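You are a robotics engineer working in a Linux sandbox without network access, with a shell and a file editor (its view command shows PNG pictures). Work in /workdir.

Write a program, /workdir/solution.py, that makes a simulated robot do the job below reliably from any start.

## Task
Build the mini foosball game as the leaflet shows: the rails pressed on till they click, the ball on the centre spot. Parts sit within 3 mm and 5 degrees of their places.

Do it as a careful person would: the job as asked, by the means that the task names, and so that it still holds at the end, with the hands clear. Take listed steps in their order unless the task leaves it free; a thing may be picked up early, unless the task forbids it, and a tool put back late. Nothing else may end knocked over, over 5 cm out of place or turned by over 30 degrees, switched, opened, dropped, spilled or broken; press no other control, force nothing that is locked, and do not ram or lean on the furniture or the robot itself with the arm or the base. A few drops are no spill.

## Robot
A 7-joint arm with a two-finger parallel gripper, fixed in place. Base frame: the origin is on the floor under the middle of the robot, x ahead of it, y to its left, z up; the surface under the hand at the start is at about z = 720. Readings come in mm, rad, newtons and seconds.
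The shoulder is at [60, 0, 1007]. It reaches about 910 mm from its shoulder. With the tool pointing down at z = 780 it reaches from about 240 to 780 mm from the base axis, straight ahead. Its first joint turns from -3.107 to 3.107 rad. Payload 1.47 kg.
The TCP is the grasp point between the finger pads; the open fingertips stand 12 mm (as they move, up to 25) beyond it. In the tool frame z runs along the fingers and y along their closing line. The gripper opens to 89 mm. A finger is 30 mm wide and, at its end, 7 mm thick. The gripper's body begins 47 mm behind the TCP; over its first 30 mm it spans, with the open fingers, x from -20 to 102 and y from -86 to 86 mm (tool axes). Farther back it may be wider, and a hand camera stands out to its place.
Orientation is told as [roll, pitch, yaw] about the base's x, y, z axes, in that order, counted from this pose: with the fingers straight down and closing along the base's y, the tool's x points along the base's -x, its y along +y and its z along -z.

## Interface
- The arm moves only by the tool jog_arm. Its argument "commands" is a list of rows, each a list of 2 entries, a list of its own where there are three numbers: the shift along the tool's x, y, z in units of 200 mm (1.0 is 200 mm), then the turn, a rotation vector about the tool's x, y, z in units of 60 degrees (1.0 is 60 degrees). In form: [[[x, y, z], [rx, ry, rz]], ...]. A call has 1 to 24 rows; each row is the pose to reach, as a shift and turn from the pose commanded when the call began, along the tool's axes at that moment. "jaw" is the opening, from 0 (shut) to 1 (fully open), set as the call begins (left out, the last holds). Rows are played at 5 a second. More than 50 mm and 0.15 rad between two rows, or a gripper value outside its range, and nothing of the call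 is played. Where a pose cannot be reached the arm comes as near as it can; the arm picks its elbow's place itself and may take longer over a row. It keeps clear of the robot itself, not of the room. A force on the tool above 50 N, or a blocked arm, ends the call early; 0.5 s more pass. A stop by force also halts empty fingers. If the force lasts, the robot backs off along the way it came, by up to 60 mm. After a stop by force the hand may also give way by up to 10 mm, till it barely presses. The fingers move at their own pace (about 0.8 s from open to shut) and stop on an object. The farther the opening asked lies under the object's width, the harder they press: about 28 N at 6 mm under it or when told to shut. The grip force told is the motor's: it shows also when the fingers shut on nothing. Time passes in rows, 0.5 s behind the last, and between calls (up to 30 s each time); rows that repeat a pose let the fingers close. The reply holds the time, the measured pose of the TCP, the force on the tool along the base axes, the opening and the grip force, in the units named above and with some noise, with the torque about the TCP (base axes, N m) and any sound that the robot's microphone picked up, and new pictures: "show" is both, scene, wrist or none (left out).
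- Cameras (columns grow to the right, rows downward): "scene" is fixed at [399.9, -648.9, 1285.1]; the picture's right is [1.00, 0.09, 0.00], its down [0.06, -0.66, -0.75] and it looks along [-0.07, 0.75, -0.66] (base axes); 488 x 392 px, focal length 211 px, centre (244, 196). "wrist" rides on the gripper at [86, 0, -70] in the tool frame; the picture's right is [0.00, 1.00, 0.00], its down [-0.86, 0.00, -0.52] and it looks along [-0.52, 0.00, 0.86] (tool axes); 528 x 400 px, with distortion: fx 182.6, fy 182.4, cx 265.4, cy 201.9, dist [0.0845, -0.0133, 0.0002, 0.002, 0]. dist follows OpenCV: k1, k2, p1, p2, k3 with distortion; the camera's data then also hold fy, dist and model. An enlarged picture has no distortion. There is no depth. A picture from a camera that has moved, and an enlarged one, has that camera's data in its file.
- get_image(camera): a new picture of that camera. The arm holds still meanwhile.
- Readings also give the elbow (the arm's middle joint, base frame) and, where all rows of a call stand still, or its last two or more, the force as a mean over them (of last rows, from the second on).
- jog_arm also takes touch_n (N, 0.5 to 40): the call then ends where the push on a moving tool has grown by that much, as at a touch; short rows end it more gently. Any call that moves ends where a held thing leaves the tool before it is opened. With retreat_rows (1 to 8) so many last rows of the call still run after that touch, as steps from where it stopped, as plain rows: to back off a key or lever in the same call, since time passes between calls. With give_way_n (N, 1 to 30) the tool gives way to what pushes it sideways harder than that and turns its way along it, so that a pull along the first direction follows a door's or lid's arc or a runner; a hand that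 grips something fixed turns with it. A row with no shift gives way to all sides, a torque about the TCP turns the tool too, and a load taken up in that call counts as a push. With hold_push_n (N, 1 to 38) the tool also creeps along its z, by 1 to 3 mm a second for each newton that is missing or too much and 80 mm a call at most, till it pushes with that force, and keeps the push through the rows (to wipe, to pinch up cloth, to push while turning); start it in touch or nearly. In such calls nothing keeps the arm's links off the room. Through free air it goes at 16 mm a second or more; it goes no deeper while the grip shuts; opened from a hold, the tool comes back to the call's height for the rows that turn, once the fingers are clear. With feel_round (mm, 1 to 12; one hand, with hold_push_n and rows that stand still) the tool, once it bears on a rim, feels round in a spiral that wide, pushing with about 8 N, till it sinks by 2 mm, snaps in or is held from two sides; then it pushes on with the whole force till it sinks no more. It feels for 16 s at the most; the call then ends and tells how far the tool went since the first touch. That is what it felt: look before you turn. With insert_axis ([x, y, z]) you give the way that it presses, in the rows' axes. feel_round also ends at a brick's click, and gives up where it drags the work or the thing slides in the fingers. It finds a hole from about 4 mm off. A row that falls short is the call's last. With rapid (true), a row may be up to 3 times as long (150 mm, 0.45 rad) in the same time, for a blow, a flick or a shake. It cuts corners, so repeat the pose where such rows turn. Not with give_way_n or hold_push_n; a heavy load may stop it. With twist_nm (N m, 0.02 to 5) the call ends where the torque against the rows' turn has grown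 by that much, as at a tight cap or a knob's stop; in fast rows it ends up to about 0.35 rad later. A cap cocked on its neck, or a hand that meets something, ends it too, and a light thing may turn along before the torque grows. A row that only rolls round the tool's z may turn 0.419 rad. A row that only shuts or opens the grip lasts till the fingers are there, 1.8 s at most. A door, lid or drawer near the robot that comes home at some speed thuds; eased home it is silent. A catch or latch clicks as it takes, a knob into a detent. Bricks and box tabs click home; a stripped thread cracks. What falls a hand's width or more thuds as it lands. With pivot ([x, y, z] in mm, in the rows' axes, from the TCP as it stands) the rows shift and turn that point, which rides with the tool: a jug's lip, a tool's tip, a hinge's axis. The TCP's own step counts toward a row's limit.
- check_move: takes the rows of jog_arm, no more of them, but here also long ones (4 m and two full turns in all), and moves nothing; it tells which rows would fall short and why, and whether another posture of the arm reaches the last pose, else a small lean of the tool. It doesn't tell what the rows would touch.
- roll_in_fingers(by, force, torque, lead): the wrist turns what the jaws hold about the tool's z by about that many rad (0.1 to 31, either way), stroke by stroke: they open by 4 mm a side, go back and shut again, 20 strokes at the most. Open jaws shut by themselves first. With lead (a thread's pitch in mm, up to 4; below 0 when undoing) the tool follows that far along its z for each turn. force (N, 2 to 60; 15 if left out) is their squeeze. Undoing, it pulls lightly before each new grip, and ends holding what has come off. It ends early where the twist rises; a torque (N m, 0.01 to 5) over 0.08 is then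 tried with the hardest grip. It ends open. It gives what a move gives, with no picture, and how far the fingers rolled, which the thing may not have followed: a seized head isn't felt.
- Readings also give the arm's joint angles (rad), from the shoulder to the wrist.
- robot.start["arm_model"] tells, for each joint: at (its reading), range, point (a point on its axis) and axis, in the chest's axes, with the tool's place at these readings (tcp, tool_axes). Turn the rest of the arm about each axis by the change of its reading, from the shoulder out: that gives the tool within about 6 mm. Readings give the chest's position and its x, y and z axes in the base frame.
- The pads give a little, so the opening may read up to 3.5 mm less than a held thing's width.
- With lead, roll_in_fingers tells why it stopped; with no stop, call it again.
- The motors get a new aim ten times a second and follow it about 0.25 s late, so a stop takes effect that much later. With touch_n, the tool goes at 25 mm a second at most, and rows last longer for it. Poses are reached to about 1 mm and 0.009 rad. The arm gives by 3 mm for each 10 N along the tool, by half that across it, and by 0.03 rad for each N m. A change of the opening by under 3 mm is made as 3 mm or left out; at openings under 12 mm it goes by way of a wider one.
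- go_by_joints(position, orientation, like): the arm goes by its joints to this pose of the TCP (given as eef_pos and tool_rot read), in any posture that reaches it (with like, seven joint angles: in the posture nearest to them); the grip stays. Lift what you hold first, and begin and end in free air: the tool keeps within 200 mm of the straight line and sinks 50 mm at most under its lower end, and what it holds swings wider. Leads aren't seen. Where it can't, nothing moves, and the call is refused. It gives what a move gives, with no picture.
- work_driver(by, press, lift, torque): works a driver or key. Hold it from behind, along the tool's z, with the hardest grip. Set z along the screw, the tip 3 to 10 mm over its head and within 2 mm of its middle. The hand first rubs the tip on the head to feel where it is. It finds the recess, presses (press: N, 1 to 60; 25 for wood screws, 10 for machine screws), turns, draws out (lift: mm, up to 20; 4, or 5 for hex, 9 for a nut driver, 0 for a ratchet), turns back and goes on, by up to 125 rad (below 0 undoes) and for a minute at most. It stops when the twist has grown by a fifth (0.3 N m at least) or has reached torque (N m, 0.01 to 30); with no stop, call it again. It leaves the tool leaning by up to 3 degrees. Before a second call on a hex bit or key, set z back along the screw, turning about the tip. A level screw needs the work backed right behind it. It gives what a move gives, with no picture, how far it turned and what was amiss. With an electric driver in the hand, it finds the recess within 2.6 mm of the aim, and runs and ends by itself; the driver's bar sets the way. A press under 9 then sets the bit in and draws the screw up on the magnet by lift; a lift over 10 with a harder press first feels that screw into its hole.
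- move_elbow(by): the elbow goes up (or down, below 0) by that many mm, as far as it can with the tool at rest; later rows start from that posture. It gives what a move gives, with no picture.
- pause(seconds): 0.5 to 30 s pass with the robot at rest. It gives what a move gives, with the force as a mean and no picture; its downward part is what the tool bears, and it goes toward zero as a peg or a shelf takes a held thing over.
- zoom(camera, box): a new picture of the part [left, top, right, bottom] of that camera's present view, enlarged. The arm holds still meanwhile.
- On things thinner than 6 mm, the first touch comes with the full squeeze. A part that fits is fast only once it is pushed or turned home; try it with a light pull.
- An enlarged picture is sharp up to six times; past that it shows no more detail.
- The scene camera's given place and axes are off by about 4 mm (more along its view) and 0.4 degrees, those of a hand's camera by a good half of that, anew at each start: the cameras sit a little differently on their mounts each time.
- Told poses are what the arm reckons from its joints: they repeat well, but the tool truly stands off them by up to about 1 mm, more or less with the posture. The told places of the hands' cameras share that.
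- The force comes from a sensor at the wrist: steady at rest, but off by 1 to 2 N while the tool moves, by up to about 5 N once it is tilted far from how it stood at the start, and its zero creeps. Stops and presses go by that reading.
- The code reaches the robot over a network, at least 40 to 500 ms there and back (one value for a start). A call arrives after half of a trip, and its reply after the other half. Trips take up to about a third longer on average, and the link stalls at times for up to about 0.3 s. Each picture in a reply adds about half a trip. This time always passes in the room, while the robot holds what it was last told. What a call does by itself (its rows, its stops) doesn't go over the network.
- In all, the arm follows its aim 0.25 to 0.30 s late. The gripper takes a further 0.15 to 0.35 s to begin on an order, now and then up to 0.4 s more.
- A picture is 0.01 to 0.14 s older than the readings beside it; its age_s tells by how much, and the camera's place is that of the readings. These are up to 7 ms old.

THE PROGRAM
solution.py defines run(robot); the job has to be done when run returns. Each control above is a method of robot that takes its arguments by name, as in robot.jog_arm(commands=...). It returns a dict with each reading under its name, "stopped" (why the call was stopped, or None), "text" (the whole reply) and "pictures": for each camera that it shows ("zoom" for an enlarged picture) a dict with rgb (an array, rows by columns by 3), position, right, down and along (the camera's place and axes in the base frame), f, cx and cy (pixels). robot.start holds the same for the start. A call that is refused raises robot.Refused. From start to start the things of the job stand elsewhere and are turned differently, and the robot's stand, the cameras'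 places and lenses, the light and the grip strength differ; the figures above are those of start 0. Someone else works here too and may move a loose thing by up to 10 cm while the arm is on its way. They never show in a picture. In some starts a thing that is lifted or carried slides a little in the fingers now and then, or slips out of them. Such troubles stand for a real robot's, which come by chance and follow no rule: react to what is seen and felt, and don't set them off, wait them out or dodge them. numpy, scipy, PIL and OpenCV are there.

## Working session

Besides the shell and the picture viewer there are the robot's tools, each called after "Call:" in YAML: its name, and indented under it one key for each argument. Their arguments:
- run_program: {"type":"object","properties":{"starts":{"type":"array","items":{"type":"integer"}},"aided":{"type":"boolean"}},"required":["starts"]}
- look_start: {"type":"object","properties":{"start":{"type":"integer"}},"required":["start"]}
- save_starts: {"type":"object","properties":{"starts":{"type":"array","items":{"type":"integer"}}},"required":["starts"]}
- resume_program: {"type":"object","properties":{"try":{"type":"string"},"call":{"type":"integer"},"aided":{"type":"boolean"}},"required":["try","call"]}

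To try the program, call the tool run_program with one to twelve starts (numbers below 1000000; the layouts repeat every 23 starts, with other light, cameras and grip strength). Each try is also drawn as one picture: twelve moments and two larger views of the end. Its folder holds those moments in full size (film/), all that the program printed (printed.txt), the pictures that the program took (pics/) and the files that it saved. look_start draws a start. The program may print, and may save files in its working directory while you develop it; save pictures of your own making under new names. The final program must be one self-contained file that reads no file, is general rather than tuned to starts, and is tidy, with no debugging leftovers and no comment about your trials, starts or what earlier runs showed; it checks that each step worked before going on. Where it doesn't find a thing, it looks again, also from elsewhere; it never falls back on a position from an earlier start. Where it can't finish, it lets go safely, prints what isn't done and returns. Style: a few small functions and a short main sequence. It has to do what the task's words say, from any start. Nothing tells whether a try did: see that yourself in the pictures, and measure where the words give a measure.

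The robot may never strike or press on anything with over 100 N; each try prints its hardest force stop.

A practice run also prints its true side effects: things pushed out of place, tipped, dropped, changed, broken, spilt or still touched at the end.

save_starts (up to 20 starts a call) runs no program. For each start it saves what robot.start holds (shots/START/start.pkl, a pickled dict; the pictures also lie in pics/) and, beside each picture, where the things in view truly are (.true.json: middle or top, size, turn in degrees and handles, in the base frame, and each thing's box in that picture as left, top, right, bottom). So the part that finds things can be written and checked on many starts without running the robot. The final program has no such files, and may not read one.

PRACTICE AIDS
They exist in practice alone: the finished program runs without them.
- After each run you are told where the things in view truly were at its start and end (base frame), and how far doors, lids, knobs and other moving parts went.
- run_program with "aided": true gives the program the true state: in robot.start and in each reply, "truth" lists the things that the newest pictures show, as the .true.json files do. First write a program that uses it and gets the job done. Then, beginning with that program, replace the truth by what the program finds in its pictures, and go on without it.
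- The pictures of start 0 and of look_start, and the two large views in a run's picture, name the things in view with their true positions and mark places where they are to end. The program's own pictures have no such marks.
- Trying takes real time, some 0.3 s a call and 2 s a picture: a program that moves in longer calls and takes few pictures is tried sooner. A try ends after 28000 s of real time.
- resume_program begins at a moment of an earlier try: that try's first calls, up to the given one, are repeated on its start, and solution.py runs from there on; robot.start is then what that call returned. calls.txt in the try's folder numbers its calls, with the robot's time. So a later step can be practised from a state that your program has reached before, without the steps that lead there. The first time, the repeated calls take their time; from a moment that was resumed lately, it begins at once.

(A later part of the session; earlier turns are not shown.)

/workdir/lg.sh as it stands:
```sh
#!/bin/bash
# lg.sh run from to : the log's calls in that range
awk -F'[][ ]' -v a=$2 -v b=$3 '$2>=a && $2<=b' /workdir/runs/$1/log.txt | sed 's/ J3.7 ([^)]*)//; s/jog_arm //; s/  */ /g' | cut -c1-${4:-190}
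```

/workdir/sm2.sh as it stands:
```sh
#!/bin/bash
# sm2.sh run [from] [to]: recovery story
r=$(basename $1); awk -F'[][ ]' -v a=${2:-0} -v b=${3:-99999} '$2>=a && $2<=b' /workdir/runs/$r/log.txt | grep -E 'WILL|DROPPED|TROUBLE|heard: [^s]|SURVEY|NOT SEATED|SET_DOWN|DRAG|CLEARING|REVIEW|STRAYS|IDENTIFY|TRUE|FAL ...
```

Call:
run_program:
  starts: [212,213,214,215,216,217,218,219,220,221,222,234]
  aided: false

```text
start 212: the program ran to its end; ended at 1141 s after 589 calls; force stops 0; side effects: none; picture: runs/031_start212/film.png
truly, at the start (base frame, mm): game board middle [367.0, 496.0, 732.0], turned -44.0 degrees; corner post middle [121.0, 371.0, 762.0], turned 117.0 degrees; corner post middle [226.0, 272.0, 762.0], turned 112.0 degrees; corner post middle [142.0, 326.0, 762.0], turned 168.0 degrees; corner post middle [320.0, 182.0, 762.0], turned 77.0 degrees; side wall middle [470.0, 299.0, 754.0], turned 42.0 degrees; red goal wall middle [295.0, 314.0, 750.0], turned -62.0 degrees; side wall middle [499.0, 266.0, 754.0], turned 42.0 degrees; blue goal wall middle [141.0, 447.0, 750.0], turned -56.0 degrees; red two-player rod middle [114.0, 692.0, 758.0], turned -44.0 degrees; blue three-player rod middle [105.0, 761.0, 758.0], turned 136.0 degrees; red three-player rod middle [36.0, 767.0, 758.0], turned -44.0 degrees; blue two-player rod middle [183.0, 686.0, 758.0], turned 136.0 degrees; small ball middle [-48.0, 560.0, 734.0], turned -64.0 degrees; long rail middle [543.0, 227.0, 728.0], turned 45.0 degrees; short rail middle [521.0, 81.0, 728.0], turned 43.0 degrees
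truly, at the end (base frame, mm): game board middle [367.0, 496.0, 732.0], turned -44.0 degrees; corner post middle [411.0, 331.0, 770.0], turned 46.0 degrees; corner post middle [201.0, 537.0, 770.0], turned 136.0 degrees; corner post middle [323.0, 662.0, 770.0], turned 46.0 degrees; corner post middle [533.0, 456.0, 770.0], turned 46.0 degrees; side wall middle [428.0, 559.0, 774.0], turned 136.0 degrees; red goal wall middle [254.0, 606.0, 774.0], turned 46.0 degrees; side wall middle [306.0, 434.0, 774.0], turned 136.0 degrees; blue goal wall middle [479.0, 386.0, 774.0], turned -135.0 degrees; red two-player rod middle [277.0, 555.0, 776.0], turned -44.0 degrees; blue three-player rod middle [357.0, 537.0, 776.0], turned 136.0 degrees; red three-player rod middle [377.0, 457.0, 776.0], turned -44.0 degrees; blue two-player rod middle [457.0, 439.0, 776.0], turned 136.0 degrees; small ball middle [367.0, 496.0, 753.0], turned -106.0 degrees; long rail middle [428.0, 559.0, 804.0], turned 136.0 degrees; short rail middle [261.0, 599.0, 804.0], turned 46.0 degrees

start 213: the program ran to its end; ended at 994 s after 590 calls; force stops 0; side effects: none; picture: runs/031_start213/film.png
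truly, at the start (base frame, mm): game board middle [555.0, 112.0, 732.0], turned 89.0 degrees; corner post middle [276.0, 206.0, 762.0], turned -11.0 degrees; corner post middle [370.0, 304.0, 762.0], turned -47.0 degrees; corner post middle [332.0, 96.0, 762.0], turned 2.0 degrees; corner post middle [305.0, 161.0, 762.0], turned 70.0 degrees; side wall middle [461.0, -122.0, 754.0], turned 3.0 degrees; red goal wall middle [346.0, 8.0, 750.0], turned -145.0 degrees; side wall middle [463.0, -166.0, 754.0], turned 3.0 degrees; blue goal wall middle [410.0, 180.0, 750.0], turned -90.0 degrees; red two-player rod middle [440.0, 428.0, 758.0], turned -94.0 degrees; blue three-player rod middle [487.0, 479.0, 758.0], turned 86.0 degrees; red three-player rod middle [526.0, 574.0, 747.0], turned -78.0 degrees; blue two-player rod middle [479.0, 371.0, 758.0], turned 86.0 degrees; small ball middle [317.0, 551.0, 734.0], turned -96.0 degrees; long rail middle [439.0, -221.0, 728.0], turned 4.0 degrees; short rail middle [444.0, -405.0, 728.0], turned 1.0 degrees
truly, at the end (base frame, mm): game board middle [556.0, 112.0, 732.0], turned 89.0 degrees; corner post middle [467.0, -34.0, 770.0], turned -91.0 degrees; corner post middle [644.0, 258.0, 770.0], turned -90.0 degrees; corner post middle [470.0, 260.0, 770.0], turned -1.0 degrees; corner post middle [641.0, -35.0, 770.0], turned -1.0 degrees; side wall middle [643.0, 111.0, 774.0], turned 90.0 degrees; red goal wall middle [554.0, -45.0, 774.0], turned 179.0 degrees; side wall middle [469.0, 113.0, 774.0], turned 89.0 degrees; blue goal wall middle [556.0, 270.0, 774.0], turned -1.0 degrees; red two-player rod middle [576.0, 7.0, 776.0], turned 89.0 degrees; blue three-player rod middle [534.0, 78.0, 776.0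], turned -91.0 degrees; red three-player rod middle [578.0, 147.0, 776.0], turned 90.0 degrees; blue two-player rod middle [535.0, 218.0, 776.0], turned -91.0 degrees; small ball middle [556.0, 112.0, 753.0], turned -156.0 degrees; long rail middle [643.0, 111.0, 804.0], turned 90.0 degrees; short rail middle [554.0, -35.0, 804.0], turned -1.0 degrees

start 214: the program ran to its end; ended at 1242 s after 679 calls; force stops 0; side effects: none; picture: runs/031_start214/film.png
truly, at the start (base frame, mm): game board middle [399.0, 399.0, 732.0], turned -41.0 degrees; corner post middle [150.0, 347.0, 762.0], turned -31.0 degrees; corner post middle [108.0, 381.0, 762.0], turned -24.0 degrees; corner post middle [267.0, 226.0, 762.0], turned -32.0 degrees; corner post middle [398.0, 68.0, 762.0], turned 111.0 degrees; side wall middle [522.0, 212.0, 754.0], turned 44.0 degrees; red goal wall middle [351.0, 228.0, 750.0], turned -47.0 degrees; side wall middle [552.0, 181.0, 754.0], turned 44.0 degrees; blue goal wall middle [205.0, 359.0, 750.0], turned -44.0 degrees; red two-player rod middle [142.0, 535.0, 758.0], turned -45.0 degrees; blue three-player rod middle [134.0, 604.0, 758.0], turned 135.0 degrees; red three-player rod middle [65.0, 611.0, 758.0], turned -45.0 degrees; blue two-player rod middle [210.0, 527.0, 758.0], turned 135.0 degrees; small ball middle [-24.0, 629.0, 734.0], turned -72.0 degrees; long rail middle [578.0, 122.0, 728.0], turned 45.0 degrees; short rail middle [596.0, -18.0, 728.0], turned 57.0 degrees
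truly, at the end (base frame, mm): game board middle [399.0, 399.0, 732.0], turned -41.0 degrees; corner post middle [231.0, 430.0, 770.0], turned -41.0 degrees; corner post middle [345.0, 562.0, 770.0], turned -41.0 degrees; corner post middle [567.0, 369.0, 770.0], turned -41.0 degrees; corner post middle [453.0, 237.0, 770.0], turned 139.0 degrees; side wall middle [342.0, 334.0, 774.0], turned 139.0 degrees; red goal wall middle [280.0, 502.0, 774.0], turned 49.0 degrees; side wall middle [457.0, 465.0, 774.0], turned 139.0 degrees; blue goal wall middle [518.0, 296.0, 774.0], turned -131.0 degrees; red two-player rod middle [306.0, 452.0, 776.0], turned -41.0 degrees; blue three-player rod middle [387.0, 438.0, 776.0], turned 139.0 degrees; red three-player rod middle [411.0, 361.0, 776.0], turned -41.0 degrees; blue two-player rod middle [492.0, 346.0, 776.0], turned 139.0 degrees; small ball middle [399.0, 399.0, 753.0], turned -113.0 degrees; long rail middle [342.0, 334.0, 804.0], turned 139.0 degrees; short rail middle [510.0, 303.0, 804.0], turned 49.0 degrees

start 215: the program ran to its end; ended at 1028 s after 583 calls; force stops 0; side effects: none; picture: runs/031_start215/film.png
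truly, at the start (base frame, mm): game board middle [539.0, 102.0, 732.0], turned -89.0 degrees; corner post middle [318.0, 237.0, 762.0], turned 87.0 degrees; corner post middle [297.0, 280.0, 762.0], turned -7.0 degrees; corner post middle [300.0, 110.0, 762.0], turned 79.0 degrees; corner post middle [313.0, 173.0, 762.0], turned -135.0 degrees; side wall middle [463.0, -120.0, 754.0], turned 5.0 degrees; red goal wall middle [343.0, 2.0, 750.0], turned -55.0 degrees; side wall middle [467.0, -164.0, 754.0], turned 5.0 degrees; blue goal wall middle [382.0, 194.0, 750.0], turned -94.0 degrees; red two-player rod middle [461.0, 410.0, 758.0], turned -83.0 degrees; blue three-player rod middle [497.0, 469.0, 758.0], turned 97.0 degrees; red three-player rod middle [540.0, 559.0, 747.0], turned -92.0 degrees; blue two-player rod middle [510.0, 361.0, 758.0], turned 97.0 degrees; small ball middle [306.0, 489.0, 734.0], turned -76.0 degrees; long rail middle [475.0, -229.0, 728.0], turned 1.0 degrees; short rail middle [343.0, -306.0, 728.0], turned -9.0 degrees
truly, at the end (base frame, mm): game board middle [539.0, 102.0, 732.0], turned -89.0 degrees; corner post middle [623.0, 251.0, 770.0], turned 91.0 degrees; corner post middle [629.0, -43.0, 770.0], turned -89.0 degrees; corner post middle [449.0, 248.0, 770.0], turned 91.0 degrees; corner post middle [455.0, -46.0, 770.0], turned -179.0 degrees; side wall middle [626.0, 104.0, 774.0], turned 91.0 degrees; red goal wall middle [536.0, 260.0, 774.0], turned 1.0 degrees; side wall middle [452.0, 101.0, 774.0], turned 91.0 degrees; blue goal wall middle [541.0, -55.0, 774.0], turned -179.0 degrees; red two-player rod middle [515.0, 207.0, 776.0], turned -89.0 degrees; blue three-player rod middle [560.0, 137.0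, 776.0], turned 91.0 degrees; red three-player rod middle [518.0, 67.0, 776.0], turned -89.0 degrees; blue two-player rod middle [563.0, -2.0, 776.0], turned 91.0 degrees; small ball middle [539.0, 102.0, 753.0], turned -135.0 degrees; long rail middle [626.0, 104.0, 804.0], turned 91.0 degrees; short rail middle [541.0, -45.0, 804.0], turned 1.0 degrees

start 216: the program ran to its end; ended at 1009 s after 599 calls; force stops 0; side effects: none; picture: runs/031_start216/film.png
truly, at the start (base frame, mm): game board middle [505.0, 218.0, 732.0], turned -91.0 degrees; corner post middle [379.0, 457.0, 762.0], turned 48.0 degrees; corner post middle [284.0, 266.0, 762.0], turned -99.0 degrees; corner post middle [272.0, 176.0, 762.0], turned -81.0 degrees; corner post middle [279.0, 103.0, 762.0], turned 177.0 degrees; side wall middle [487.0, -26.0, 754.0], turned -2.0 degrees; red goal wall middle [362.0, 98.0, 750.0], turned -93.0 degrees; side wall middle [486.0, -70.0, 754.0], turned -2.0 degrees; blue goal wall middle [361.0, 325.0, 750.0], turned -92.0 degrees; red two-player rod middle [512.0, 521.0, 758.0], turned -89.0 degrees; blue three-player rod middle [555.0, 576.0, 758.0], turned 91.0 degrees; red three-player rod middle [511.0, 629.0, 758.0], turned -89.0 degrees; blue two-player rod middle [556.0, 468.0, 758.0], turned 91.0 degrees; small ball middle [315.0, 646.0, 734.0], turned -56.0 degrees; long rail middle [477.0, -119.0, 728.0], turned 0.0 degrees; short rail middle [357.0, -208.0, 728.0], turned -6.0 degrees
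truly, at the end (base frame, mm): game board middle [505.0, 218.0, 732.0], turned -91.0 degrees; corner post middle [416.0, 72.0, 770.0], turned 0.0 degrees; corner post middle [419.0, 366.0, 770.0], turned -90.0 degrees; corner post middle [593.0, 364.0, 770.0], turned -90.0 degrees; corner post middle [591.0, 70.0, 770.0], turned 179.0 degrees; side wall middle [592.0, 218.0, 774.0], turned 89.0 degrees; red goal wall middle [505.0, 376.0, 774.0], turned 0.0 degrees; side wall middle [418.0, 219.0, 774.0], turned 89.0 degrees; blue goal wall middle [504.0, 60.0, 774.0], turned 180.0 degrees; red two-player rod middle [485.0, 324.0, 776.0], turned -91.0 degrees; blue three-player rod middle [527.0, 253.0, 776.0], turned 89.0 degrees; red three-player rod middle [483.0, 183.0, 776.0], turned -90.0 degrees; blue two-player rod middle [526.0, 113.0, 776.0], turned 90.0 degrees; small ball middle [505.0, 218.0, 753.0], turned -87.0 degrees; long rail middle [592.0, 218.0, 804.0], turned 89.0 degrees; short rail middle [504.0, 71.0, 804.0], turned 0.0 degrees

start 217: the program ran to its end; ended at 1040 s after 599 calls; force stops 0; side effects: none; picture: runs/031_start217/film.png
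truly, at the start (base frame, mm): game board middle [408.0, 461.0, 732.0], turned -46.0 degrees; corner post middle [103.0, 774.0, 762.0], turned -138.0 degrees; corner post middle [233.0, 334.0, 762.0], turned -146.0 degrees; corner post middle [290.0, 272.0, 762.0], turned -159.0 degrees; corner post middle [156.0, 389.0, 762.0], turned -70.0 degrees; side wall middle [534.0, 296.0, 754.0], turned 45.0 degrees; red goal wall middle [359.0, 296.0, 750.0], turned -45.0 degrees; side wall middle [565.0, 265.0, 754.0], turned 45.0 degrees; blue goal wall middle [241.0, 428.0, 750.0], turned -43.0 degrees; red two-player rod middle [-27.0, 745.0, 747.0], turned 132.0 degrees; blue three-player rod middle [174.0, 693.0, 758.0], turned 135.0 degrees; red three-player rod middle [105.0, 700.0, 758.0], turned -45.0 degrees; blue two-player rod middle [250.0, 616.0, 758.0], turned 135.0 degrees; small ball middle [-57.0, 628.0, 734.0], turned -39.0 degrees; long rail middle [567.0, 199.0, 728.0], turned 41.0 degrees; short rail middle [677.0, 142.0, 728.0], turned 59.0 degrees
truly, at the end (base frame, mm): game board middle [408.0, 461.0, 732.0], turned -46.0 degrees; corner post middle [573.0, 414.0, 770.0], turned 134.0 degrees; corner post middle [244.0, 507.0, 770.0], turned -136.0 degrees; corner post middle [370.0, 628.0, 770.0], turned -136.0 degrees; corner post middle [446.0, 294.0, 770.0], turned -136.0 degrees; side wall middle [472.0, 521.0, 774.0], turned 134.0 degrees; red goal wall middle [300.0, 575.0, 774.0], turned 44.0 degrees; side wall middle [345.0, 401.0, 774.0], turned 134.0 degrees; blue goal wall middle [516.0, 346.0, 774.0], turned -137.0 degrees; red two-player rod middle [320.0, 521.0, 776.0], turned -47.0 degrees; blue three-player rod middle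 [400.0, 501.0, 776.0], turned 134.0 degrees; red three-player rod middle [417.0, 421.0, 776.0], turned -47.0 degrees; blue two-player rod middle [497.0, 400.0, 776.0], turned 133.0 degrees; small ball middle [408.0, 461.0, 753.0], turned -85.0 degrees; long rail middle [472.0, 521.0, 804.0], turned 134.0 degrees; short rail middle [509.0, 354.0, 804.0], turned 43.0 degrees

start 218: the program ran to its end; ended at 1217 s after 601 calls; force stops 0; side effects: none; picture: runs/031_start218/film.png
truly, at the start (base frame, mm): game board middle [560.0, 202.0, 732.0], turned -90.0 degrees; corner post middle [289.0, 182.0, 762.0], turned -114.0 degrees; corner post middle [338.0, 229.0, 762.0], turned -125.0 degrees; corner post middle [297.0, 54.0, 762.0], turned 16.0 degrees; corner post middle [292.0, -28.0, 762.0], turned -71.0 degrees; side wall middle [471.0, -33.0, 754.0], turned 0.0 degrees; red goal wall middle [371.0, 97.0, 750.0], turned -75.0 degrees; side wall middle [471.0, -77.0, 754.0], turned 0.0 degrees; blue goal wall middle [413.0, 285.0, 750.0], turned -88.0 degrees; red two-player rod middle [429.0, 478.0, 758.0], turned -90.0 degrees; blue three-player rod middle [472.0, 532.0, 758.0], turned 90.0 degrees; red three-player rod middle [429.0, 586.0, 758.0], turned -90.0 degrees; blue two-player rod middle [472.0, 424.0, 758.0], turned 90.0 degrees; small ball middle [349.0, 660.0, 734.0], turned -106.0 degrees; long rail middle [425.0, -116.0, 728.0], turned 0.0 degrees; short rail middle [301.0, -231.0, 728.0], turned 102.0 degrees
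truly, at the end (base frame, mm): game board middle [561.0, 202.0, 732.0], turned -90.0 degrees; corner post middle [474.0, 349.0, 770.0], turned -90.0 degrees; corner post middle [648.0, 55.0, 770.0], turned 180.0 degrees; corner post middle [473.0, 55.0, 770.0], turned 0.0 degrees; corner post middle [648.0, 350.0, 770.0], turned 0.0 degrees; side wall middle [648.0, 202.0, 774.0], turned 90.0 degrees; red goal wall middle [560.0, 360.0, 774.0], turned 0.0 degrees; side wall middle [474.0, 202.0, 774.0], turned 90.0 degrees; blue goal wall middle [560.0, 44.0, 774.0], turned 180.0 degrees; red two-player rod middle [540.0, 308.0, 776.0], turned -90.0 degrees; blue three-player rod middle [582.0, 237.0, 776.0], turned 90.0 degrees; red three-player rod middle [540.0, 167.0, 776.0], turned -90.0 degrees; blue two-player rod middle [582.0, 97.0, 776.0], turned 90.0 degrees; small ball middle [561.0, 202.0, 753.0], turned -105.0 degrees; long rail middle [648.0, 202.0, 804.0], turned 90.0 degrees; short rail middle [560.0, 55.0, 804.0], turned 180.0 degrees

start 219: the program ran to its end; ended at 1633 s after 706 calls; force stops 1, the hardest at 50 N; side effects: none; picture: runs/031_start219/film.png
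truly, at the start (base frame, mm): game board middle [486.0, 548.0, 732.0], turned -50.0 degrees; corner post middle [271.0, 464.0, 762.0], turned -77.0 degrees; corner post middle [409.0, 292.0, 762.0], turned -134.0 degrees; corner post middle [304.0, 410.0, 762.0], turned -170.0 degrees; corner post middle [386.0, 336.0, 762.0], turned 96.0 degrees; side wall middle [610.0, 360.0, 754.0], turned 48.0 degrees; red goal wall middle [422.0, 384.0, 750.0], turned -38.0 degrees; side wall middle [642.0, 331.0, 754.0], turned 48.0 degrees; blue goal wall middle [293.0, 516.0, 750.0], turned -45.0 degrees; red two-player rod middle [212.0, 676.0, 758.0], turned -45.0 degrees; blue three-player rod middle [204.0, 745.0, 758.0], turned 135.0 degrees; red three-player rod middle [93.0, 744.0, 747.0], turned 133.0 degrees; blue two-player rod middle [281.0, 669.0, 758.0], turned 135.0 degrees; small ball middle [-4.0, 721.0, 734.0], turned -60.0 degrees; long rail middle [722.0, 340.0, 728.0], turned 48.0 degrees; short rail middle [739.0, 208.0, 728.0], turned 49.0 degrees
truly, at the end (base frame, mm): game board middle [437.0, 490.0, 732.0], turned -50.0 degrees; corner post middle [599.0, 433.0, 770.0], turned -50.0 degrees; corner post middle [464.0, 321.0, 770.0], turned -140.0 degrees; corner post middle [410.0, 659.0, 770.0], turned -140.0 degrees; corner post middle [276.0, 547.0, 770.0], turned 130.0 degrees; side wall middle [505.0, 546.0, 774.0], turned 130.0 degrees; red goal wall middle [336.0, 610.0, 774.0], turned 40.0 degrees; side wall middle [370.0, 435.0, 774.0], turned 130.0 degrees; blue goal wall middle [538.0, 368.0, 774.0], turned -140.0 degrees; red two-player rod middle [354.0, 557.0, 776.0], turned -50.0 degrees; blue three-player rod middle [432.0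, 531.0, 776.0], turned 129.0 degrees; red three-player rod middle [443.0, 450.0, 776.0], turned -50.0 degrees; blue two-player rod middle [522.0, 424.0, 776.0], turned 130.0 degrees; small ball middle [437.0, 490.0, 753.0], turned -50.0 degrees; long rail middle [505.0, 546.0, 804.0], turned 130.0 degrees; short rail middle [531.0, 376.0, 804.0], turned 40.0 degrees

start 220: the program ran to its end; ended at 2592 s after 1101 calls; force stops 0; side effects: none; picture: runs/031_start220/film.png
truly, at the start (base frame, mm): game board middle [407.0, 473.0, 732.0], turned -45.0 degrees; corner post middle [122.0, 402.0, 762.0], turned -15.0 degrees; corner post middle [335.0, 222.0, 762.0], turned -17.0 degrees; corner post middle [288.0, 245.0, 762.0], turned 42.0 degrees; corner post middle [408.0, 131.0, 762.0], turned -29.0 degrees; side wall middle [525.0, 288.0, 754.0], turned 45.0 degrees; red goal wall middle [372.0, 300.0, 750.0], turned -35.0 degrees; side wall middle [556.0, 257.0, 754.0], turned 45.0 degrees; blue goal wall middle [208.0, 416.0, 750.0], turned -41.0 degrees; red two-player rod middle [186.0, 644.0, 758.0], turned -43.0 degrees; blue three-player rod middle [175.0, 712.0, 758.0], turned 137.0 degrees; red three-player rod middle [106.0, 718.0, 758.0], turned -43.0 degrees; blue two-player rod middle [254.0, 639.0, 758.0], turned 137.0 degrees; long rail middle [589.0, 204.0, 728.0], turned 41.0 degrees; short rail middle [588.0, 84.0, 728.0], turned 45.0 degrees; long rail middle [595.0, 138.0, 728.0], turned 43.0 degrees
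truly, at the end (base frame, mm): game board middle [407.0, 473.0, 732.0], turned -45.0 degrees; corner post middle [242.0, 514.0, 770.0], turned -45.0 degrees; corner post middle [364.0, 638.0, 770.0], turned 45.0 degrees; corner post middle [450.0, 307.0, 770.0], turned 45.0 degrees; corner post middle [573.0, 431.0, 770.0], turned -45.0 degrees; side wall middle [468.0, 535.0, 774.0], turned 135.0 degrees; red goal wall middle [295.0, 583.0, 774.0], turned 45.0 degrees; side wall middle [346.0, 411.0, 774.0], turned 135.0 degrees; blue goal wall middle [519.0, 361.0, 774.0], turned -135.0 degrees; red two-player rod middle [317.0, 532.0, 776.0], turned -45.0 degrees; blue three-player rod middle [397.0, 513.0, 776.0], turned 135.0 degrees; red three-player rod middle [417.0, 434.0, 776.0], turned -45.0 degrees; blue two-player rod middle [497.0, 415.0, 776.0], turned 135.0 degrees; small ball middle [407.0, 473.0, 753.0], turned -89.0 degrees; long rail middle [468.0, 535.0, 804.0], turned 135.0 degrees; short rail middle [511.0, 368.0, 804.0], turned 45.0 degrees

start 221: the program ran to its end; ended at 1302 s after 700 calls; force stops 0; side effects: none; picture: runs/031_start221/film.png
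truly, at the start (base frame, mm): game board middle [363.0, 439.0, 732.0], turned -50.0 degrees; corner post middle [121.0, 360.0, 762.0], turned -36.0 degrees; corner post middle [201.0, 248.0, 762.0], turned -115.0 degrees; corner post middle [327.0, 178.0, 762.0], turned 124.0 degrees; corner post middle [265.0, 206.0, 762.0], turned -41.0 degrees; side wall middle [496.0, 266.0, 754.0], turned 42.0 degrees; red goal wall middle [321.0, 263.0, 750.0], turned -41.0 degrees; side wall middle [525.0, 233.0, 754.0], turned 42.0 degrees; blue goal wall middle [187.0, 382.0, 750.0], turned -37.0 degrees; red two-player rod middle [106.0, 570.0, 758.0], turned -45.0 degrees; blue three-player rod middle [98.0, 639.0, 758.0], turned 135.0 degrees; red three-player rod middle [30.0, 647.0, 758.0], turned -45.0 degrees; blue two-player rod middle [175.0, 563.0, 758.0], turned 135.0 degrees; small ball middle [-83.0, 620.0, 734.0], turned -48.0 degrees; long rail middle [523.0, 154.0, 728.0], turned 40.0 degrees; short rail middle [553.0, 38.0, 728.0], turned 54.0 degrees
truly, at the end (base frame, mm): game board middle [363.0, 439.0, 732.0], turned -50.0 degrees; corner post middle [202.0, 495.0, 770.0], turned -50.0 degrees; corner post middle [525.0, 383.0, 770.0], turned -140.0 degrees; corner post middle [335.0, 608.0, 770.0], turned 130.0 degrees; corner post middle [392.0, 271.0, 770.0], turned -50.0 degrees; side wall middle [430.0, 496.0, 774.0], turned 130.0 degrees; red goal wall middle [261.0, 559.0, 774.0], turned 40.0 degrees; side wall middle [297.0, 383.0, 774.0], turned 130.0 degrees; blue goal wall middle [465.0, 318.0, 774.0], turned -140.0 degrees; red two-player rod middle [280.0, 506.0, 776.0], turned -50.0 degrees; blue three-player rod middle [358.0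, 480.0, 776.0], turned 130.0 degrees; red three-player rod middle [370.0, 399.0, 776.0], turned -50.0 degrees; blue two-player rod middle [448.0, 373.0, 776.0], turned 130.0 degrees; small ball middle [363.0, 439.0, 753.0], turned -94.0 degrees; long rail middle [430.0, 496.0, 804.0], turned 130.0 degrees; short rail middle [458.0, 326.0, 804.0], turned 40.0 degrees

start 222: the program ran to its end; ended at 1197 s after 625 calls; force stops 0; side effects: none; picture: runs/031_start222/film.png
truly, at the start (base frame, mm): game board middle [316.0, 536.0, 732.0], turned -48.0 degrees; corner post middle [-88.0, 573.0, 762.0], turned -128.0 degrees; corner post middle [170.0, 337.0, 762.0], turned 47.0 degrees; corner post middle [8.0, 530.0, 762.0], turned -62.0 degrees; corner post middle [318.0, 174.0, 762.0], turned -57.0 degrees; side wall middle [439.0, 339.0, 754.0], turned 42.0 degrees; red goal wall middle [268.0, 350.0, 750.0], turned -54.0 degrees; side wall middle [469.0, 306.0, 754.0], turned 42.0 degrees; blue goal wall middle [135.0, 476.0, 750.0], turned -36.0 degrees; red two-player rod middle [72.0, 671.0, 758.0], turned -45.0 degrees; blue three-player rod middle [65.0, 740.0, 758.0], turned 135.0 degrees; red three-player rod middle [-4.0, 748.0, 758.0], turned -45.0 degrees; blue two-player rod middle [141.0, 663.0, 758.0], turned 135.0 degrees; small ball middle [-123.0, 735.0, 734.0], turned -60.0 degrees; long rail middle [488.0, 246.0, 728.0], turned 43.0 degrees; short rail middle [544.0, 124.0, 728.0], turned 60.0 degrees
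truly, at the end (base frame, mm): game board middle [316.0, 536.0, 732.0], turned -48.0 degrees; corner post middle [153.0, 587.0, 770.0], turned -138.0 degrees; corner post middle [479.0, 486.0, 770.0], turned 42.0 degrees; corner post middle [282.0, 704.0, 770.0], turned -48.0 degrees; corner post middle [350.0, 369.0, 770.0], turned -48.0 degrees; side wall middle [381.0, 595.0, 774.0], turned 132.0 degrees; red goal wall middle [210.0, 653.0, 774.0], turned 42.0 degrees; side wall middle [252.0, 477.0, 774.0], turned 132.0 degrees; blue goal wall middle [421.0, 419.0, 774.0], turned -138.0 degrees; red two-player rod middle [230.0, 599.0, 776.0], turned -48.0 degrees; blue three-player rod middle [309.0, 577.0, 776.0], turned 132.0 degrees; red three-player rod middle [324.0, 496.0, 776.0], turned -48.0 degrees; blue two-player rod middle [402.0, 473.0, 776.0], turned 133.0 degrees; small ball middle [316.0, 536.0, 753.0], turned -47.0 degrees; long rail middle [381.0, 595.0, 804.0], turned -48.0 degrees; short rail middle [217.0, 645.0, 804.0], turned 42.0 degrees

start 234: the program ran to its end; ended at 1036 s after 610 calls; force stops 0; side effects: none; picture: runs/031_start234/film.png
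truly, at the start (base frame, mm): game board middle [636.0, 109.0, 732.0], turned -90.0 degrees; corner post middle [471.0, 315.0, 762.0], turned -119.0 degrees; corner post middle [389.0, 280.0, 762.0], turned -101.0 degrees; corner post middle [438.0, 9.0, 762.0], turned 73.0 degrees; corner post middle [442.0, -78.0, 762.0], turned -3.0 degrees; side wall middle [631.0, -111.0, 754.0], turned 0.0 degrees; red goal wall middle [488.0, 2.0, 750.0], turned -93.0 degrees; side wall middle [631.0, -155.0, 754.0], turned 0.0 degrees; blue goal wall middle [438.0, 159.0, 750.0], turned -89.0 degrees; red two-player rod middle [634.0, 402.0, 758.0], turned -72.0 degrees; blue three-player rod middle [658.0, 466.0, 758.0], turned 108.0 degrees; red three-player rod middle [600.0, 504.0, 758.0], turned -72.0 degrees; blue two-player rod middle [755.0, 385.0, 758.0], turned 103.0 degrees; small ball middle [410.0, 494.0, 734.0], turned -90.0 degrees; long rail middle [552.0, -212.0, 728.0], turned 5.0 degrees; short rail middle [511.0, -297.0, 728.0], turned 1.0 degrees
truly, at the end (base frame, mm): game board middle [636.0, 109.0, 732.0], turned -90.0 degrees; corner post middle [724.0, -37.0, 770.0], turned -180.0 degrees; corner post middle [723.0, 257.0, 770.0], turned -90.0 degrees; corner post middle [548.0, 256.0, 770.0], turned 90.0 degrees; corner post middle [550.0, -38.0, 770.0], turned 0.0 degrees; side wall middle [723.0, 110.0, 774.0], turned 90.0 degrees; red goal wall middle [635.0, 267.0, 774.0], turned 0.0 degrees; side wall middle [549.0, 109.0, 774.0], turned 90.0 degrees; blue goal wall middle [637.0, -49.0, 774.0], turned -180.0 degrees; red two-player rod middle [614.0, 214.0, 776.0], turned -90.0 degrees; blue three-player rod middle [658.0, 144.0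, 776.0], turned 90.0 degrees; red three-player rod middle [615.0, 74.0, 776.0], turned -90.0 degrees; blue two-player rod middle [659.0, 4.0, 776.0], turned 90.0 degrees; small ball middle [636.0, 109.0, 753.0], turned -119.0 degrees; long rail middle [723.0, 110.0, 804.0], turned 90.0 degrees; short rail middle [635.0, 256.0, 804.0], turned 0.0 degrees
```

```bash
cd /workdir; for s in 212 213 214 215 216 217 218 219 220 221 222 234; do echo "== $s snaps $(grep -c 'heard:.*snap' runs/031_start$s/log.txt) $(cat runs/031_start$s/printed.txt)"; W=160 ./sm2.sh 031_start$s | grep -v 'STRAYS \[\]\|missing \[\]\|FALLEN\|TRUE\|END'; done; grep -h "stops so far" runs/031_start219/log.txt | head -2 | cut -c1-330
```

```text
== 212 snaps 4 
== 213 snaps 4 
== 214 snaps 4 
[154 300] (559.3 187.2 889.5) stopped in row 6: the held thing left the tool; the commanded pose is now the measured one
[154 300] TROUBLE in insert it slipped out of the fingers
[170 328] REVIEW side wall (522 212 724) (517 218 724) (0 0 1.0)
[180 368] IDENTIFY side wall 3 (554.9 179.4 735.1)(0 -0.79 0.61)
[218 453] IDENTIFY side wall 1 (554.6 179.5 735.6)(0 -0.90 0.43)
[223 474] TROUBLE in grasp it is not in the fingers
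[247 541] IDENTIFY side wall 3 (553.3 180.1 739.4)(0 1.00 0)
[258 577] SET_DOWN side wall done
[267 600] IDENTIFY side wall 1 (532.7 283.1 815.7)(0 -1.00 0)
== 215 snaps 4 
== 216 snaps 4 
[462 756] INSPECT long rail (-1.28 -0.16 2.96)(0.72 -0.26 0.04) 0.9 NOT SEATED
[471 782] IDENTIFY long rail 1 (592.6 218.6 797.3)(0 0.01 1.00)
== 217 snaps 4 
== 218 snaps 4 
[438 886] SET_DOWN long rail done
[447 912] IDENTIFY long rail 1 (478.3 57.6 812.3)(0 0 1.00)
== 219 snaps 4 
[135 330] TROUBLE in insert the arm did not get there
[140 346] SET_DOWN corner post done
[164 429] IDENTIFY corner post 3 (271.6 464.7 720.1)(-0.01 0 1.00)
[229 578] SET_DOWN red goal wall done
[241 610] SET_DOWN blue goal wall done
[375 898] TROUBLE in grasp the hand met something
[406 1014] IDENTIFY red 3-player rod 3 (76.5 729.7 758.2)(0 0 1.00)
== 220 snaps 4 
[105 228] INSPECT corner post (-3.69 -3.46 0.58)(-2.52 2.70 0.19) 0.65 NOT SEATED
[114 252] IDENTIFY corner post 1 (364.4 637.4 727.8)(0 0 1.00)
[427 746] INSPECT long rail (-1.42 0.98 5.12)(2.26 0.49 -0.06) 0.61 NOT SEATED
[436 772] IDENTIFY long rail 1 (345.3 411.3 797.1)(0 -0.03 1.00)
[441 787] STRAYS ['red 2-player rod']
[441 787] IDENTIFY red 2-player rod 0
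[479 890] IDENTIFY red 2-player rod 1 (332.5 545.8 770.0)(0.11 -0.01 -0.99)
[479 890] CLEARING red 2-player rod (0 0 0)
[527 1078] IDENTIFY red 2-player rod 3
[537 1115] IDENTIFY red 2-player rod 1 (332.5 545.7 769.5)(0.11 -0.01 -0.99)
[537 1115] CLEARING red 2-player rod (0 0 0)
[553 1166] REVIEW short rail (388 369 796) (357 400 797) (0 0 1.0)
[553 1166] REVIEW red 2-player rod (333 546 770) (334 545 777) (0.1 -0.3 0.9)
[583 1298] IDENTIFY red 2-player rod 3
[593 1336] IDENTIFY red 2-player rod 1 (333.5 546.4 784.0)(0.03 0.27 0.96)
[641 1439] TROUBLE in grasp it is not in the fingers
[687 1582] IDENTIFY long rail 3 (630.2 126.4 720.8)(0 -0.02 1.00)
[691 1595] STRAYS ['red 2-player rod']
[691 1595] IDENTIFY red 2-player rod 0
[733 1696] IDENTIFY red 2-player rod 1 (333.1 547.5 781.2)(0.07 0.26 0.96)
[746 1731] INSPECT red 2-player rod (0.44 -0.66 0.20)(8.58 0.46 0.26) 0.77 NOT SEATED
[755 1754] IDENTIFY red 2-player rod 1 (331.9 546.4 787.3)(0 0.13 0.99)
[768 1788] INSPECT red 2-player rod (-0.66 -0.67 0.53)(8.96 0.32 -0.28) 0.79 NOT SEATED
[777 1811] IDENTIFY red 2-player rod 1 (332.6 547.1 787.0)(0 0.12 0.99)
[795 1861] TROUBLE in grasp it is not in the fingers
[840 2002] IDENTIFY long rail 3
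[845 2020] STRAYS ['red 2-player rod']
[845 2020] IDENTIFY red 2-player rod 0
[885 2112] IDENTIFY red 2-player rod 1 (332.6 545.1 780.1)(0.04 -0.12 -0.99)
[885 2112] CLEARING red 2-player rod (0 0 0)
[901 2159] REVIEW red 2-player rod (333 545 780) (332 546 787) (0 0 1.0)
[931 2297] IDENTIFY red 2-player rod 3
== 221 snaps 4 
[463 772] INSPECT long rail (0.21 -0.04 2.95)(1.23 -0.21 0.06) 0.77 NOT SEATED
[472 797] IDENTIFY long rail 1 (430.2 494.8 798.2)(0.01 0.02 1.00)
[497 854] TROUBLE in grasp the hand met something
[523 934] IDENTIFY short rail 3 (713.7 76.7 720.1)(0 0.01 1.00)
[532 971] TROUBLE in grasp the hand met something
[558 1051] IDENTIFY short rail 3 (713.7 77.1 720.6)(0 0.01 1.00)
[645 1192] INSPECT short rail (1.33 -0.30 2.96)(0.04 -0.10 0.12) 0.77 NOT SEATED
[654 1214] IDENTIFY short rail 1 (459.0 326.7 797.8)(0 -0.02 1.00)
== 222 snaps 4 
[526 976] TROUBLE in grasp it is not where it was
[552 1055] IDENTIFY short rail 3 (565.3 88.1 720.6)(-0.01 0.02 1.00)
== 234 snaps 4 
[362 607] IDENTIFY blue 2-player rod 1 (739.2 380.8 776.1)(-0.31 0 0.95)
[469 787] INSPECT long rail (-1.59 -0.25 3.09)(0.27 -0.13 -0.05) 0.93 NOT SEATED
[478 814] IDENTIFY long rail 1 (723.6 109.1 798.1)(0 0.01 1.00)
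[135 330]   . jog_arm 6  (643.9 487.1 854.8) (0.2 20.7 -140.6) F (0.0 -0.3 0.3) T (0.04 -0.04 0.00) w 23.9 J3/7 (0.25 0.15) stops so far: 1, the hardest at 50 N | stopped in row 6: the force on the tool passed its limit at 50 N (the readings are from after the stop); the commanded pose is now the measured one
[136 336]   . jog_arm 23  (266.6 462.2 913.9) (0.2 20.5 -167.3) F (0.1 -0.5 0.1) T (0.07 0.03 0.03) w 23.9 J3/7 (0.25 1.36) stops so far: 1, the hardest at 50 N
```

```bash
cd /workdir && ./lg.sh 031_start219 124 141 200 | grep -v ' fit '; echo ...; ./lg.sh 031_start219 164 182 200 | grep -v ' fit '; echo; ./lg.sh 031_start219 366 377 200 | grep -v ' fit ' | uniq;  ./lg.sh 031_start219 406 412 200 | grep -v ' fit '
```

```text
[125 302] . 3 (460.2 334.9 882.5) (-0.2 0.1 -50.1) F (-0.3 -0.3 0.2) T (0.04 -0.03 -0.01) w 35.9 
[126 302] INSPECT corner post (-0.23 0.07 0.30)(0.10 -0.01 0.03) 0.84 
[126 302] PLAN corner post 2 (270.4 464.8 720.0) up (0.00 0.00 1.00) grip (-5.3 0.0 80.8) 36 lean 21 21 spin -0.91 -0.0 to (147 87 8) (0 0 1)
[127 309] . 24 {'jaw': 0.4} (285.1 441.9 881.2) (8.6 14.1 -141.3) F (0.2 -0.4 -0.1) T (0.06 0.03 0.02) w 35.9 
[128 312] . 9 {'jaw': 0.4} (235.6 456.5 882.7) (-0.3 20.5 -166.2) F (-0.1 -0.1 0.0) T (0.02 -0.02 0.00) w 35.9 
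[129 312] measure corner post 0.45 (270.9 464.7 720.0) (0.00 0.00 1.00)
[130 315] . 2 {'touch_n': 5} (248.7 458.5 848.5) (-0.2 20.5 -167.2) F (-0.5 0.1 0.3) T (-0.01 -0.05 -0.01) w 35.9 
[131 315] measure corner post 0.31 (271.3 464.3 720.0) (0.00 0.00 1.00)
[132 320] . 12 {'touch_n': 5} (265.8 463.3 801.3) (0.4 20.9 -167.4) F (-0.2 -0.2 0.2) T (0.03 -0.02 0.01) w 35.9 
[133 322] . 3 {'jaw': 0.17} (265.6 463.3 801.5) (0.4 20.9 -167.4) F (-0.2 -0.2 0.3) T (0.06 -0.04 0.01) w 23.9 
[133 322] GRASP corner post done
[134 328] . 24 (627.5 488.9 911.6) (-0.2 20.3 -141.7) F (-0.4 -0.2 -0.6) T (0.05 -0.06 0.00) w 23.9 
[135 330] . 6 (643.9 487.1 854.8) (0.2 20.7 -140.6) F (0.0 -0.3 0.3) T (0.04 -0.04 0.00) w 23.9 stops so far: 1, the hardest at 50 N | stopped in row 6: the force on the tool passed its limit at 50 N 
[135 330] TROUBLE in insert the arm did not get there
[136 336] . 23 (266.6 462.2 913.9) (0.2 20.5 -167.3) F (0.1 -0.5 0.1) T (0.07 0.03 0.03) w 23.9 stops so far: 1, the hardest at 50 N
[137 340] . 10 {'touch_n': 5} (265.7 464.1 831.0) (-0.3 20.6 -167.5) F (-0.4 -0.5 0.7) T (0.03 -0.01 0.01) w 23.9 stops so far: 1, the hardest at 50 N | stopped in row 10: TOUCH
[138 342] . 3 {'jaw': 0.4} (265.8 464.2 831.0) (-0.3 20.6 -167.5) F (-0.2 -0.4 0.2) T (0.05 -0.03 0.01) w 35.7 stops so far: 1, the hardest at 50 N
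[139 344] . 6 (254.1 461.2 863.4) (-0.3 20.6 -167.5) F (-0.2 -0.4 -0.1) T (0.07 -0.03 0.01) w 35.7 stops so far: 1, the hardest at 50 N
[140 346] . 1 (254.0 460.7 879.0) (-0.3 20.5 -167.5) F (0.0 -0.6 -0.1) T (0.08 -0.02 0.03) w 35.7 stops so far: 1, the hardest at 50 N
[140 346] SET_DOWN corner post done
[141 350] . 17 (475.3 532.7 900.0) (0.0 -0.1 -128.2) F (-0.1 -0.1 0.1) T (0.01 -0.03 -0.01) w 35.7 stops so far: 1, the hardest at 50 N
...
[164 429] measure corner post 0.28 (271.6 464.7 720.2) (-0.01 0.00 1.00)
[164 429] measure corner post 0.28 (271.6 464.7 719.9) (-0.01 0.00 1.00)
[164 429] IDENTIFY corner post 3 (271.6 464.7 720.1)(-0.01 0.00 1.00)
[164 429] PLAN corner post 2 (271.6 464.7 720.1) up (0.01 -0.00 1.00) grip (-5.3 0.0 80.8) 36 lean 21 21 spin -0.94 -0.0 to (147 87 8) (0 0 1)
[165 440] . 24 {'jaw': np.float64(0.4)} (245.0 461.0 882.5) (11.3 2.1 -88.7) F (-0.3 -0.3 0.1) T (0.04 -0.05 0.00) w 35.9 stops so far: 1, the hardest at 50 N
[166 445] . 21 {'jaw': np.float64(0.4)} (250.0 460.0 879.5) (0.1 20.8 -167.8) F (-0.5 -0.2 0.0) T (0.03 -0.07 0.00) w 35.9 stops so far: 1, the hardest at 50 N
[167 447] . 2 {'touch_n': 5} (250.5 460.3 842.4) (0.1 20.8 -167.8) F (-0.7 -0.5 -0.1) T (0.07 -0.10 0.02) w 35.9 stops so far: 1, the hardest at 50 N
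[168 450] . 10 {'touch_n': 5} (266.1 463.4 800.3) (0.2 21.3 -167.3) F (-0.4 -0.3 0.3) T (0.03 -0.04 0.00) w 35.9 stops so far: 1, the hardest at 50 N
[169 452] . 3 {'jaw': 0.17} (265.8 463.5 800.7) (0.2 21.3 -167.2) F (-0.5 -0.4 0.5) T (0.03 -0.07 0.01) w 23.9 stops so far: 1, the hardest at 50 N
[169 452] GRASP corner post done
[170 458] . 24 (626.5 489.1 912.4) (-0.2 20.6 -141.4) F (-1.2 -0.1 -0.1) T (0.02 -0.15 -0.03) w 23.9 stops so far: 1, the hardest at 50 N
[171 460] . 6 (642.1 487.2 849.4) (-0.1 20.5 -140.5) F (-0.6 -0.4 -0.1) T (0.05 -0.08 0.00) w 23.9 stops so far: 1, the hardest at 50 N
[173 463] . 3 {'touch_n': 5} (643.3 488.1 831.7) (-0.2 21.2 -140.5) F (-0.2 -0.4 -0.5) T (0.07 -0.04 0.01) w 23.9 stops so far: 1, the hardest at 50 N
[176 467] . 5 {'touch_n': 4} (642.9 488.0 827.7) (-0.1 21.4 -140.0) F (-0.6 -0.2 -0.2) T (0.03 -0.08 -0.01) w 23.9 stops so far: 1, the hardest at 50 N
[177 469] . 5 {'touch_n': 4} (643.6 488.1 827.2) (0.4 21.1 -140.4) F (-0.7 -0.2 -0.4) T (0.03 -0.10 -0.02) w 23.9 stops so far: 1, the hardest at 50 N
[178 471] . 5 {'touch_n': 4} (644.3 488.6 826.8) (-0.1 21.7 -140.0) F (-1.0 -0.3 -0.2) T (0.05 -0.13 -0.02) w 23.9 stops so far: 1, the hardest at 50 N
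[179 473] . 5 {'touch_n': 4} (643.3 487.5 827.7) (0.2 21.1 -140.1) F (-0.7 -0.3 -0.5) T (0.05 -0.10 -0.02) w 23.9 stops so far: 1, the hardest at 50 N
[180 475] . 5 {'touch_n': 4} (643.5 488.3 823.3) (-0.1 21.4 -140.2) F (-0.2 -0.7 0.3) T (-0.02 -0.05 0.00) w 23.9 stops so far: 1, the hardest at 50 N | stopped in row 4: TOUCH
[181 479] . 2 {'hold_push_n': 8, 'feel_round': 2} (643.4 488.5 809.0) (0.1 21.4 -140.1) F (-0.4 -0.7 0.7) T (0.08 -0.11 0.00) w 23.9 the tool went since the first touch: [-0.2, -0.1, -14.7] | stops so
[182 481] . 3 {'jaw': 0.4} (643.4 488.5 809.0) (0.0 21.4 -140.1) F (-0.9 -0.6 0.2) T (0.09 -0.12 0.00) w 36.3 stops so far: 1, the hardest at 50 N

[366 875] . 1 (340.5 545.7 881.9) (0.2 -0.4 -139.9) F (-0.6 -0.5 0.0) T (0.08 -0.10 -0.01) w 22.1 stops so far: 1, the hardest at 50 N
[368 877] . 3 (385.0 492.1 882.3) (0.2 -0.4 -139.9) F (-0.4 -0.8 0.2) T (0.13 -0.07 -0.01) w 22.1 stops so far: 1, the hardest at 50 N
[369 877] INSPECT red 2-player rod (-0.77 0.32 0.82)(0.50 -0.14 0.27) 0.9 
[369 877] PLAN red 3-player rod 1 (76.5 730.4 757.7) up (0.00 0.03 1.00) grip (-2.7 0.0 15.2) 22 lean 10 10 spin 2.33 -0.17 to (35 0 67) (0 0 1)
[370 885] . 24 {'jaw': 0.25} (221.7 612.8 882.0) (5.5 -1.8 -37.5) F (-0.7 -0.6 -0.3) T (0.11 -0.11 0.00) w 22.1 stops so far: 1, the hardest at 50 N
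[371 890] . 20 {'jaw': 0.25} (62.4 712.9 882.2) (1.7 -10.1 41.9) F (-0.4 -0.3 0.3) T (0.04 -0.07 -0.02) w 22.1 stops so far: 1, the hardest at 50 N
[372 890] measure red 3-player rod 0.23 (77.2 729.9 757.2) (0.00 0.03 1.00)
[373 894] . 3 {'touch_n': 5} (70.2 721.3 816.1) (1.7 -10.8 41.9) F (-0.9 -0.4 0.4) T (0.06 -0.12 -0.02) w 22.1 stops so far: 1, the hardest at 50 N
[374 894] measure red 3-player rod 0.19 (77.3 729.4 757.6) (0.00 0.03 1.00)
[375 898] . 10 {'touch_n': 5} (72.5 723.7 803.0) (1.6 -10.1 42.4) F (-0.7 -1.0 0.6) T (0.13 -0.10 0.00) w 22.1 stops so far: 1, the hardest at 50 N | stopped in row 6: TOUCH
[375 898] TROUBLE in grasp the hand met something
[376 899] . 3 {'jaw': 0.25} (72.5 723.9 803.1) (1.7 -10.1 42.4) F (-0.6 -0.8 0.0) T (0.12 -0.10 -0.01) w 22.1 stops so far: 1, the hardest at 50 N
[377 901] . 6 (68.1 718.3 837.4) (1.7 -10.1 42.4) F (-0.6 -0.6 0.0) T (0.09 -0.09 -0.01) w 22.1 stops so far: 1, the hardest at 50 N
[406 1014] measure red 3-player rod 0.4 (76.5 729.7 758.2) (-0.00 0.00 1.00)
[406 1014] measure red 3-player rod 0.4 (76.5 729.7 758.2) (-0.00 0.00 1.00)
[406 1014] IDENTIFY red 3-player rod 3 (76.5 729.7 758.2)(-0.00 0.00 1.00)
[406 1014] PLAN red 3-player rod 3 (76.5 729.7 758.2) up (-0.00 0.00 1.00) grip (-42.0 0.0 12.9) 22 lean 0 0 spin 2.29 -0.16 to (35 0 67) (0 0 1)
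[407 1028] . 2 (62.0 710.1 926.6) (7.3 -4.2 27.7) F (-1.2 -0.5 -0.2) T (0.10 -0.17 -0.01) w 88.8 stops so far: 1, the hardest at 50 N
[408 1030] . go_by_joints 0 (61.9 549.2 976.6) (-0.1 -0.2 28.1) F (-0.8 -0.3 -0.1) T (0.05 -0.13 -0.01) w 88.8 stops so far: 1, the hardest at 50 N
[409 1035] . 11 {'jaw': np.float64(0.25)} (45.5 702.4 882.0) (0.2 0.3 42.6) F (-0.7 -0.3 0.2) T (0.05 -0.11 -0.01) w 21.6 stops so far: 1, the hardest at 50 N
[410 1038] . 3 {'touch_n': 5} (45.9 701.1 816.4) (0.2 0.3 42.5) F (-0.8 -0.1 0.1) T (0.03 -0.12 -0.01) w 21.6 stops so far: 1, the hardest at 50 N
[411 1042] . 11 {'touch_n': 5} (45.6 701.0 770.7) (-0.1 -0.1 42.5) F (-0.6 -0.5 0.3) T (0.07 -0.09 0.00) w 21.6 stops so far: 1, the hardest at 50 N
[412 1044] . 3 {'jaw': 0.01} (45.6 701.1 771.1) (-0.1 -0.2 42.5) F (-0.5 -0.4 0.5) T (0.03 -0.03 -0.01) w 10.1 stops so far: 1, the hardest at 50 N
[412 1044] GRASP red 3-player rod done
```

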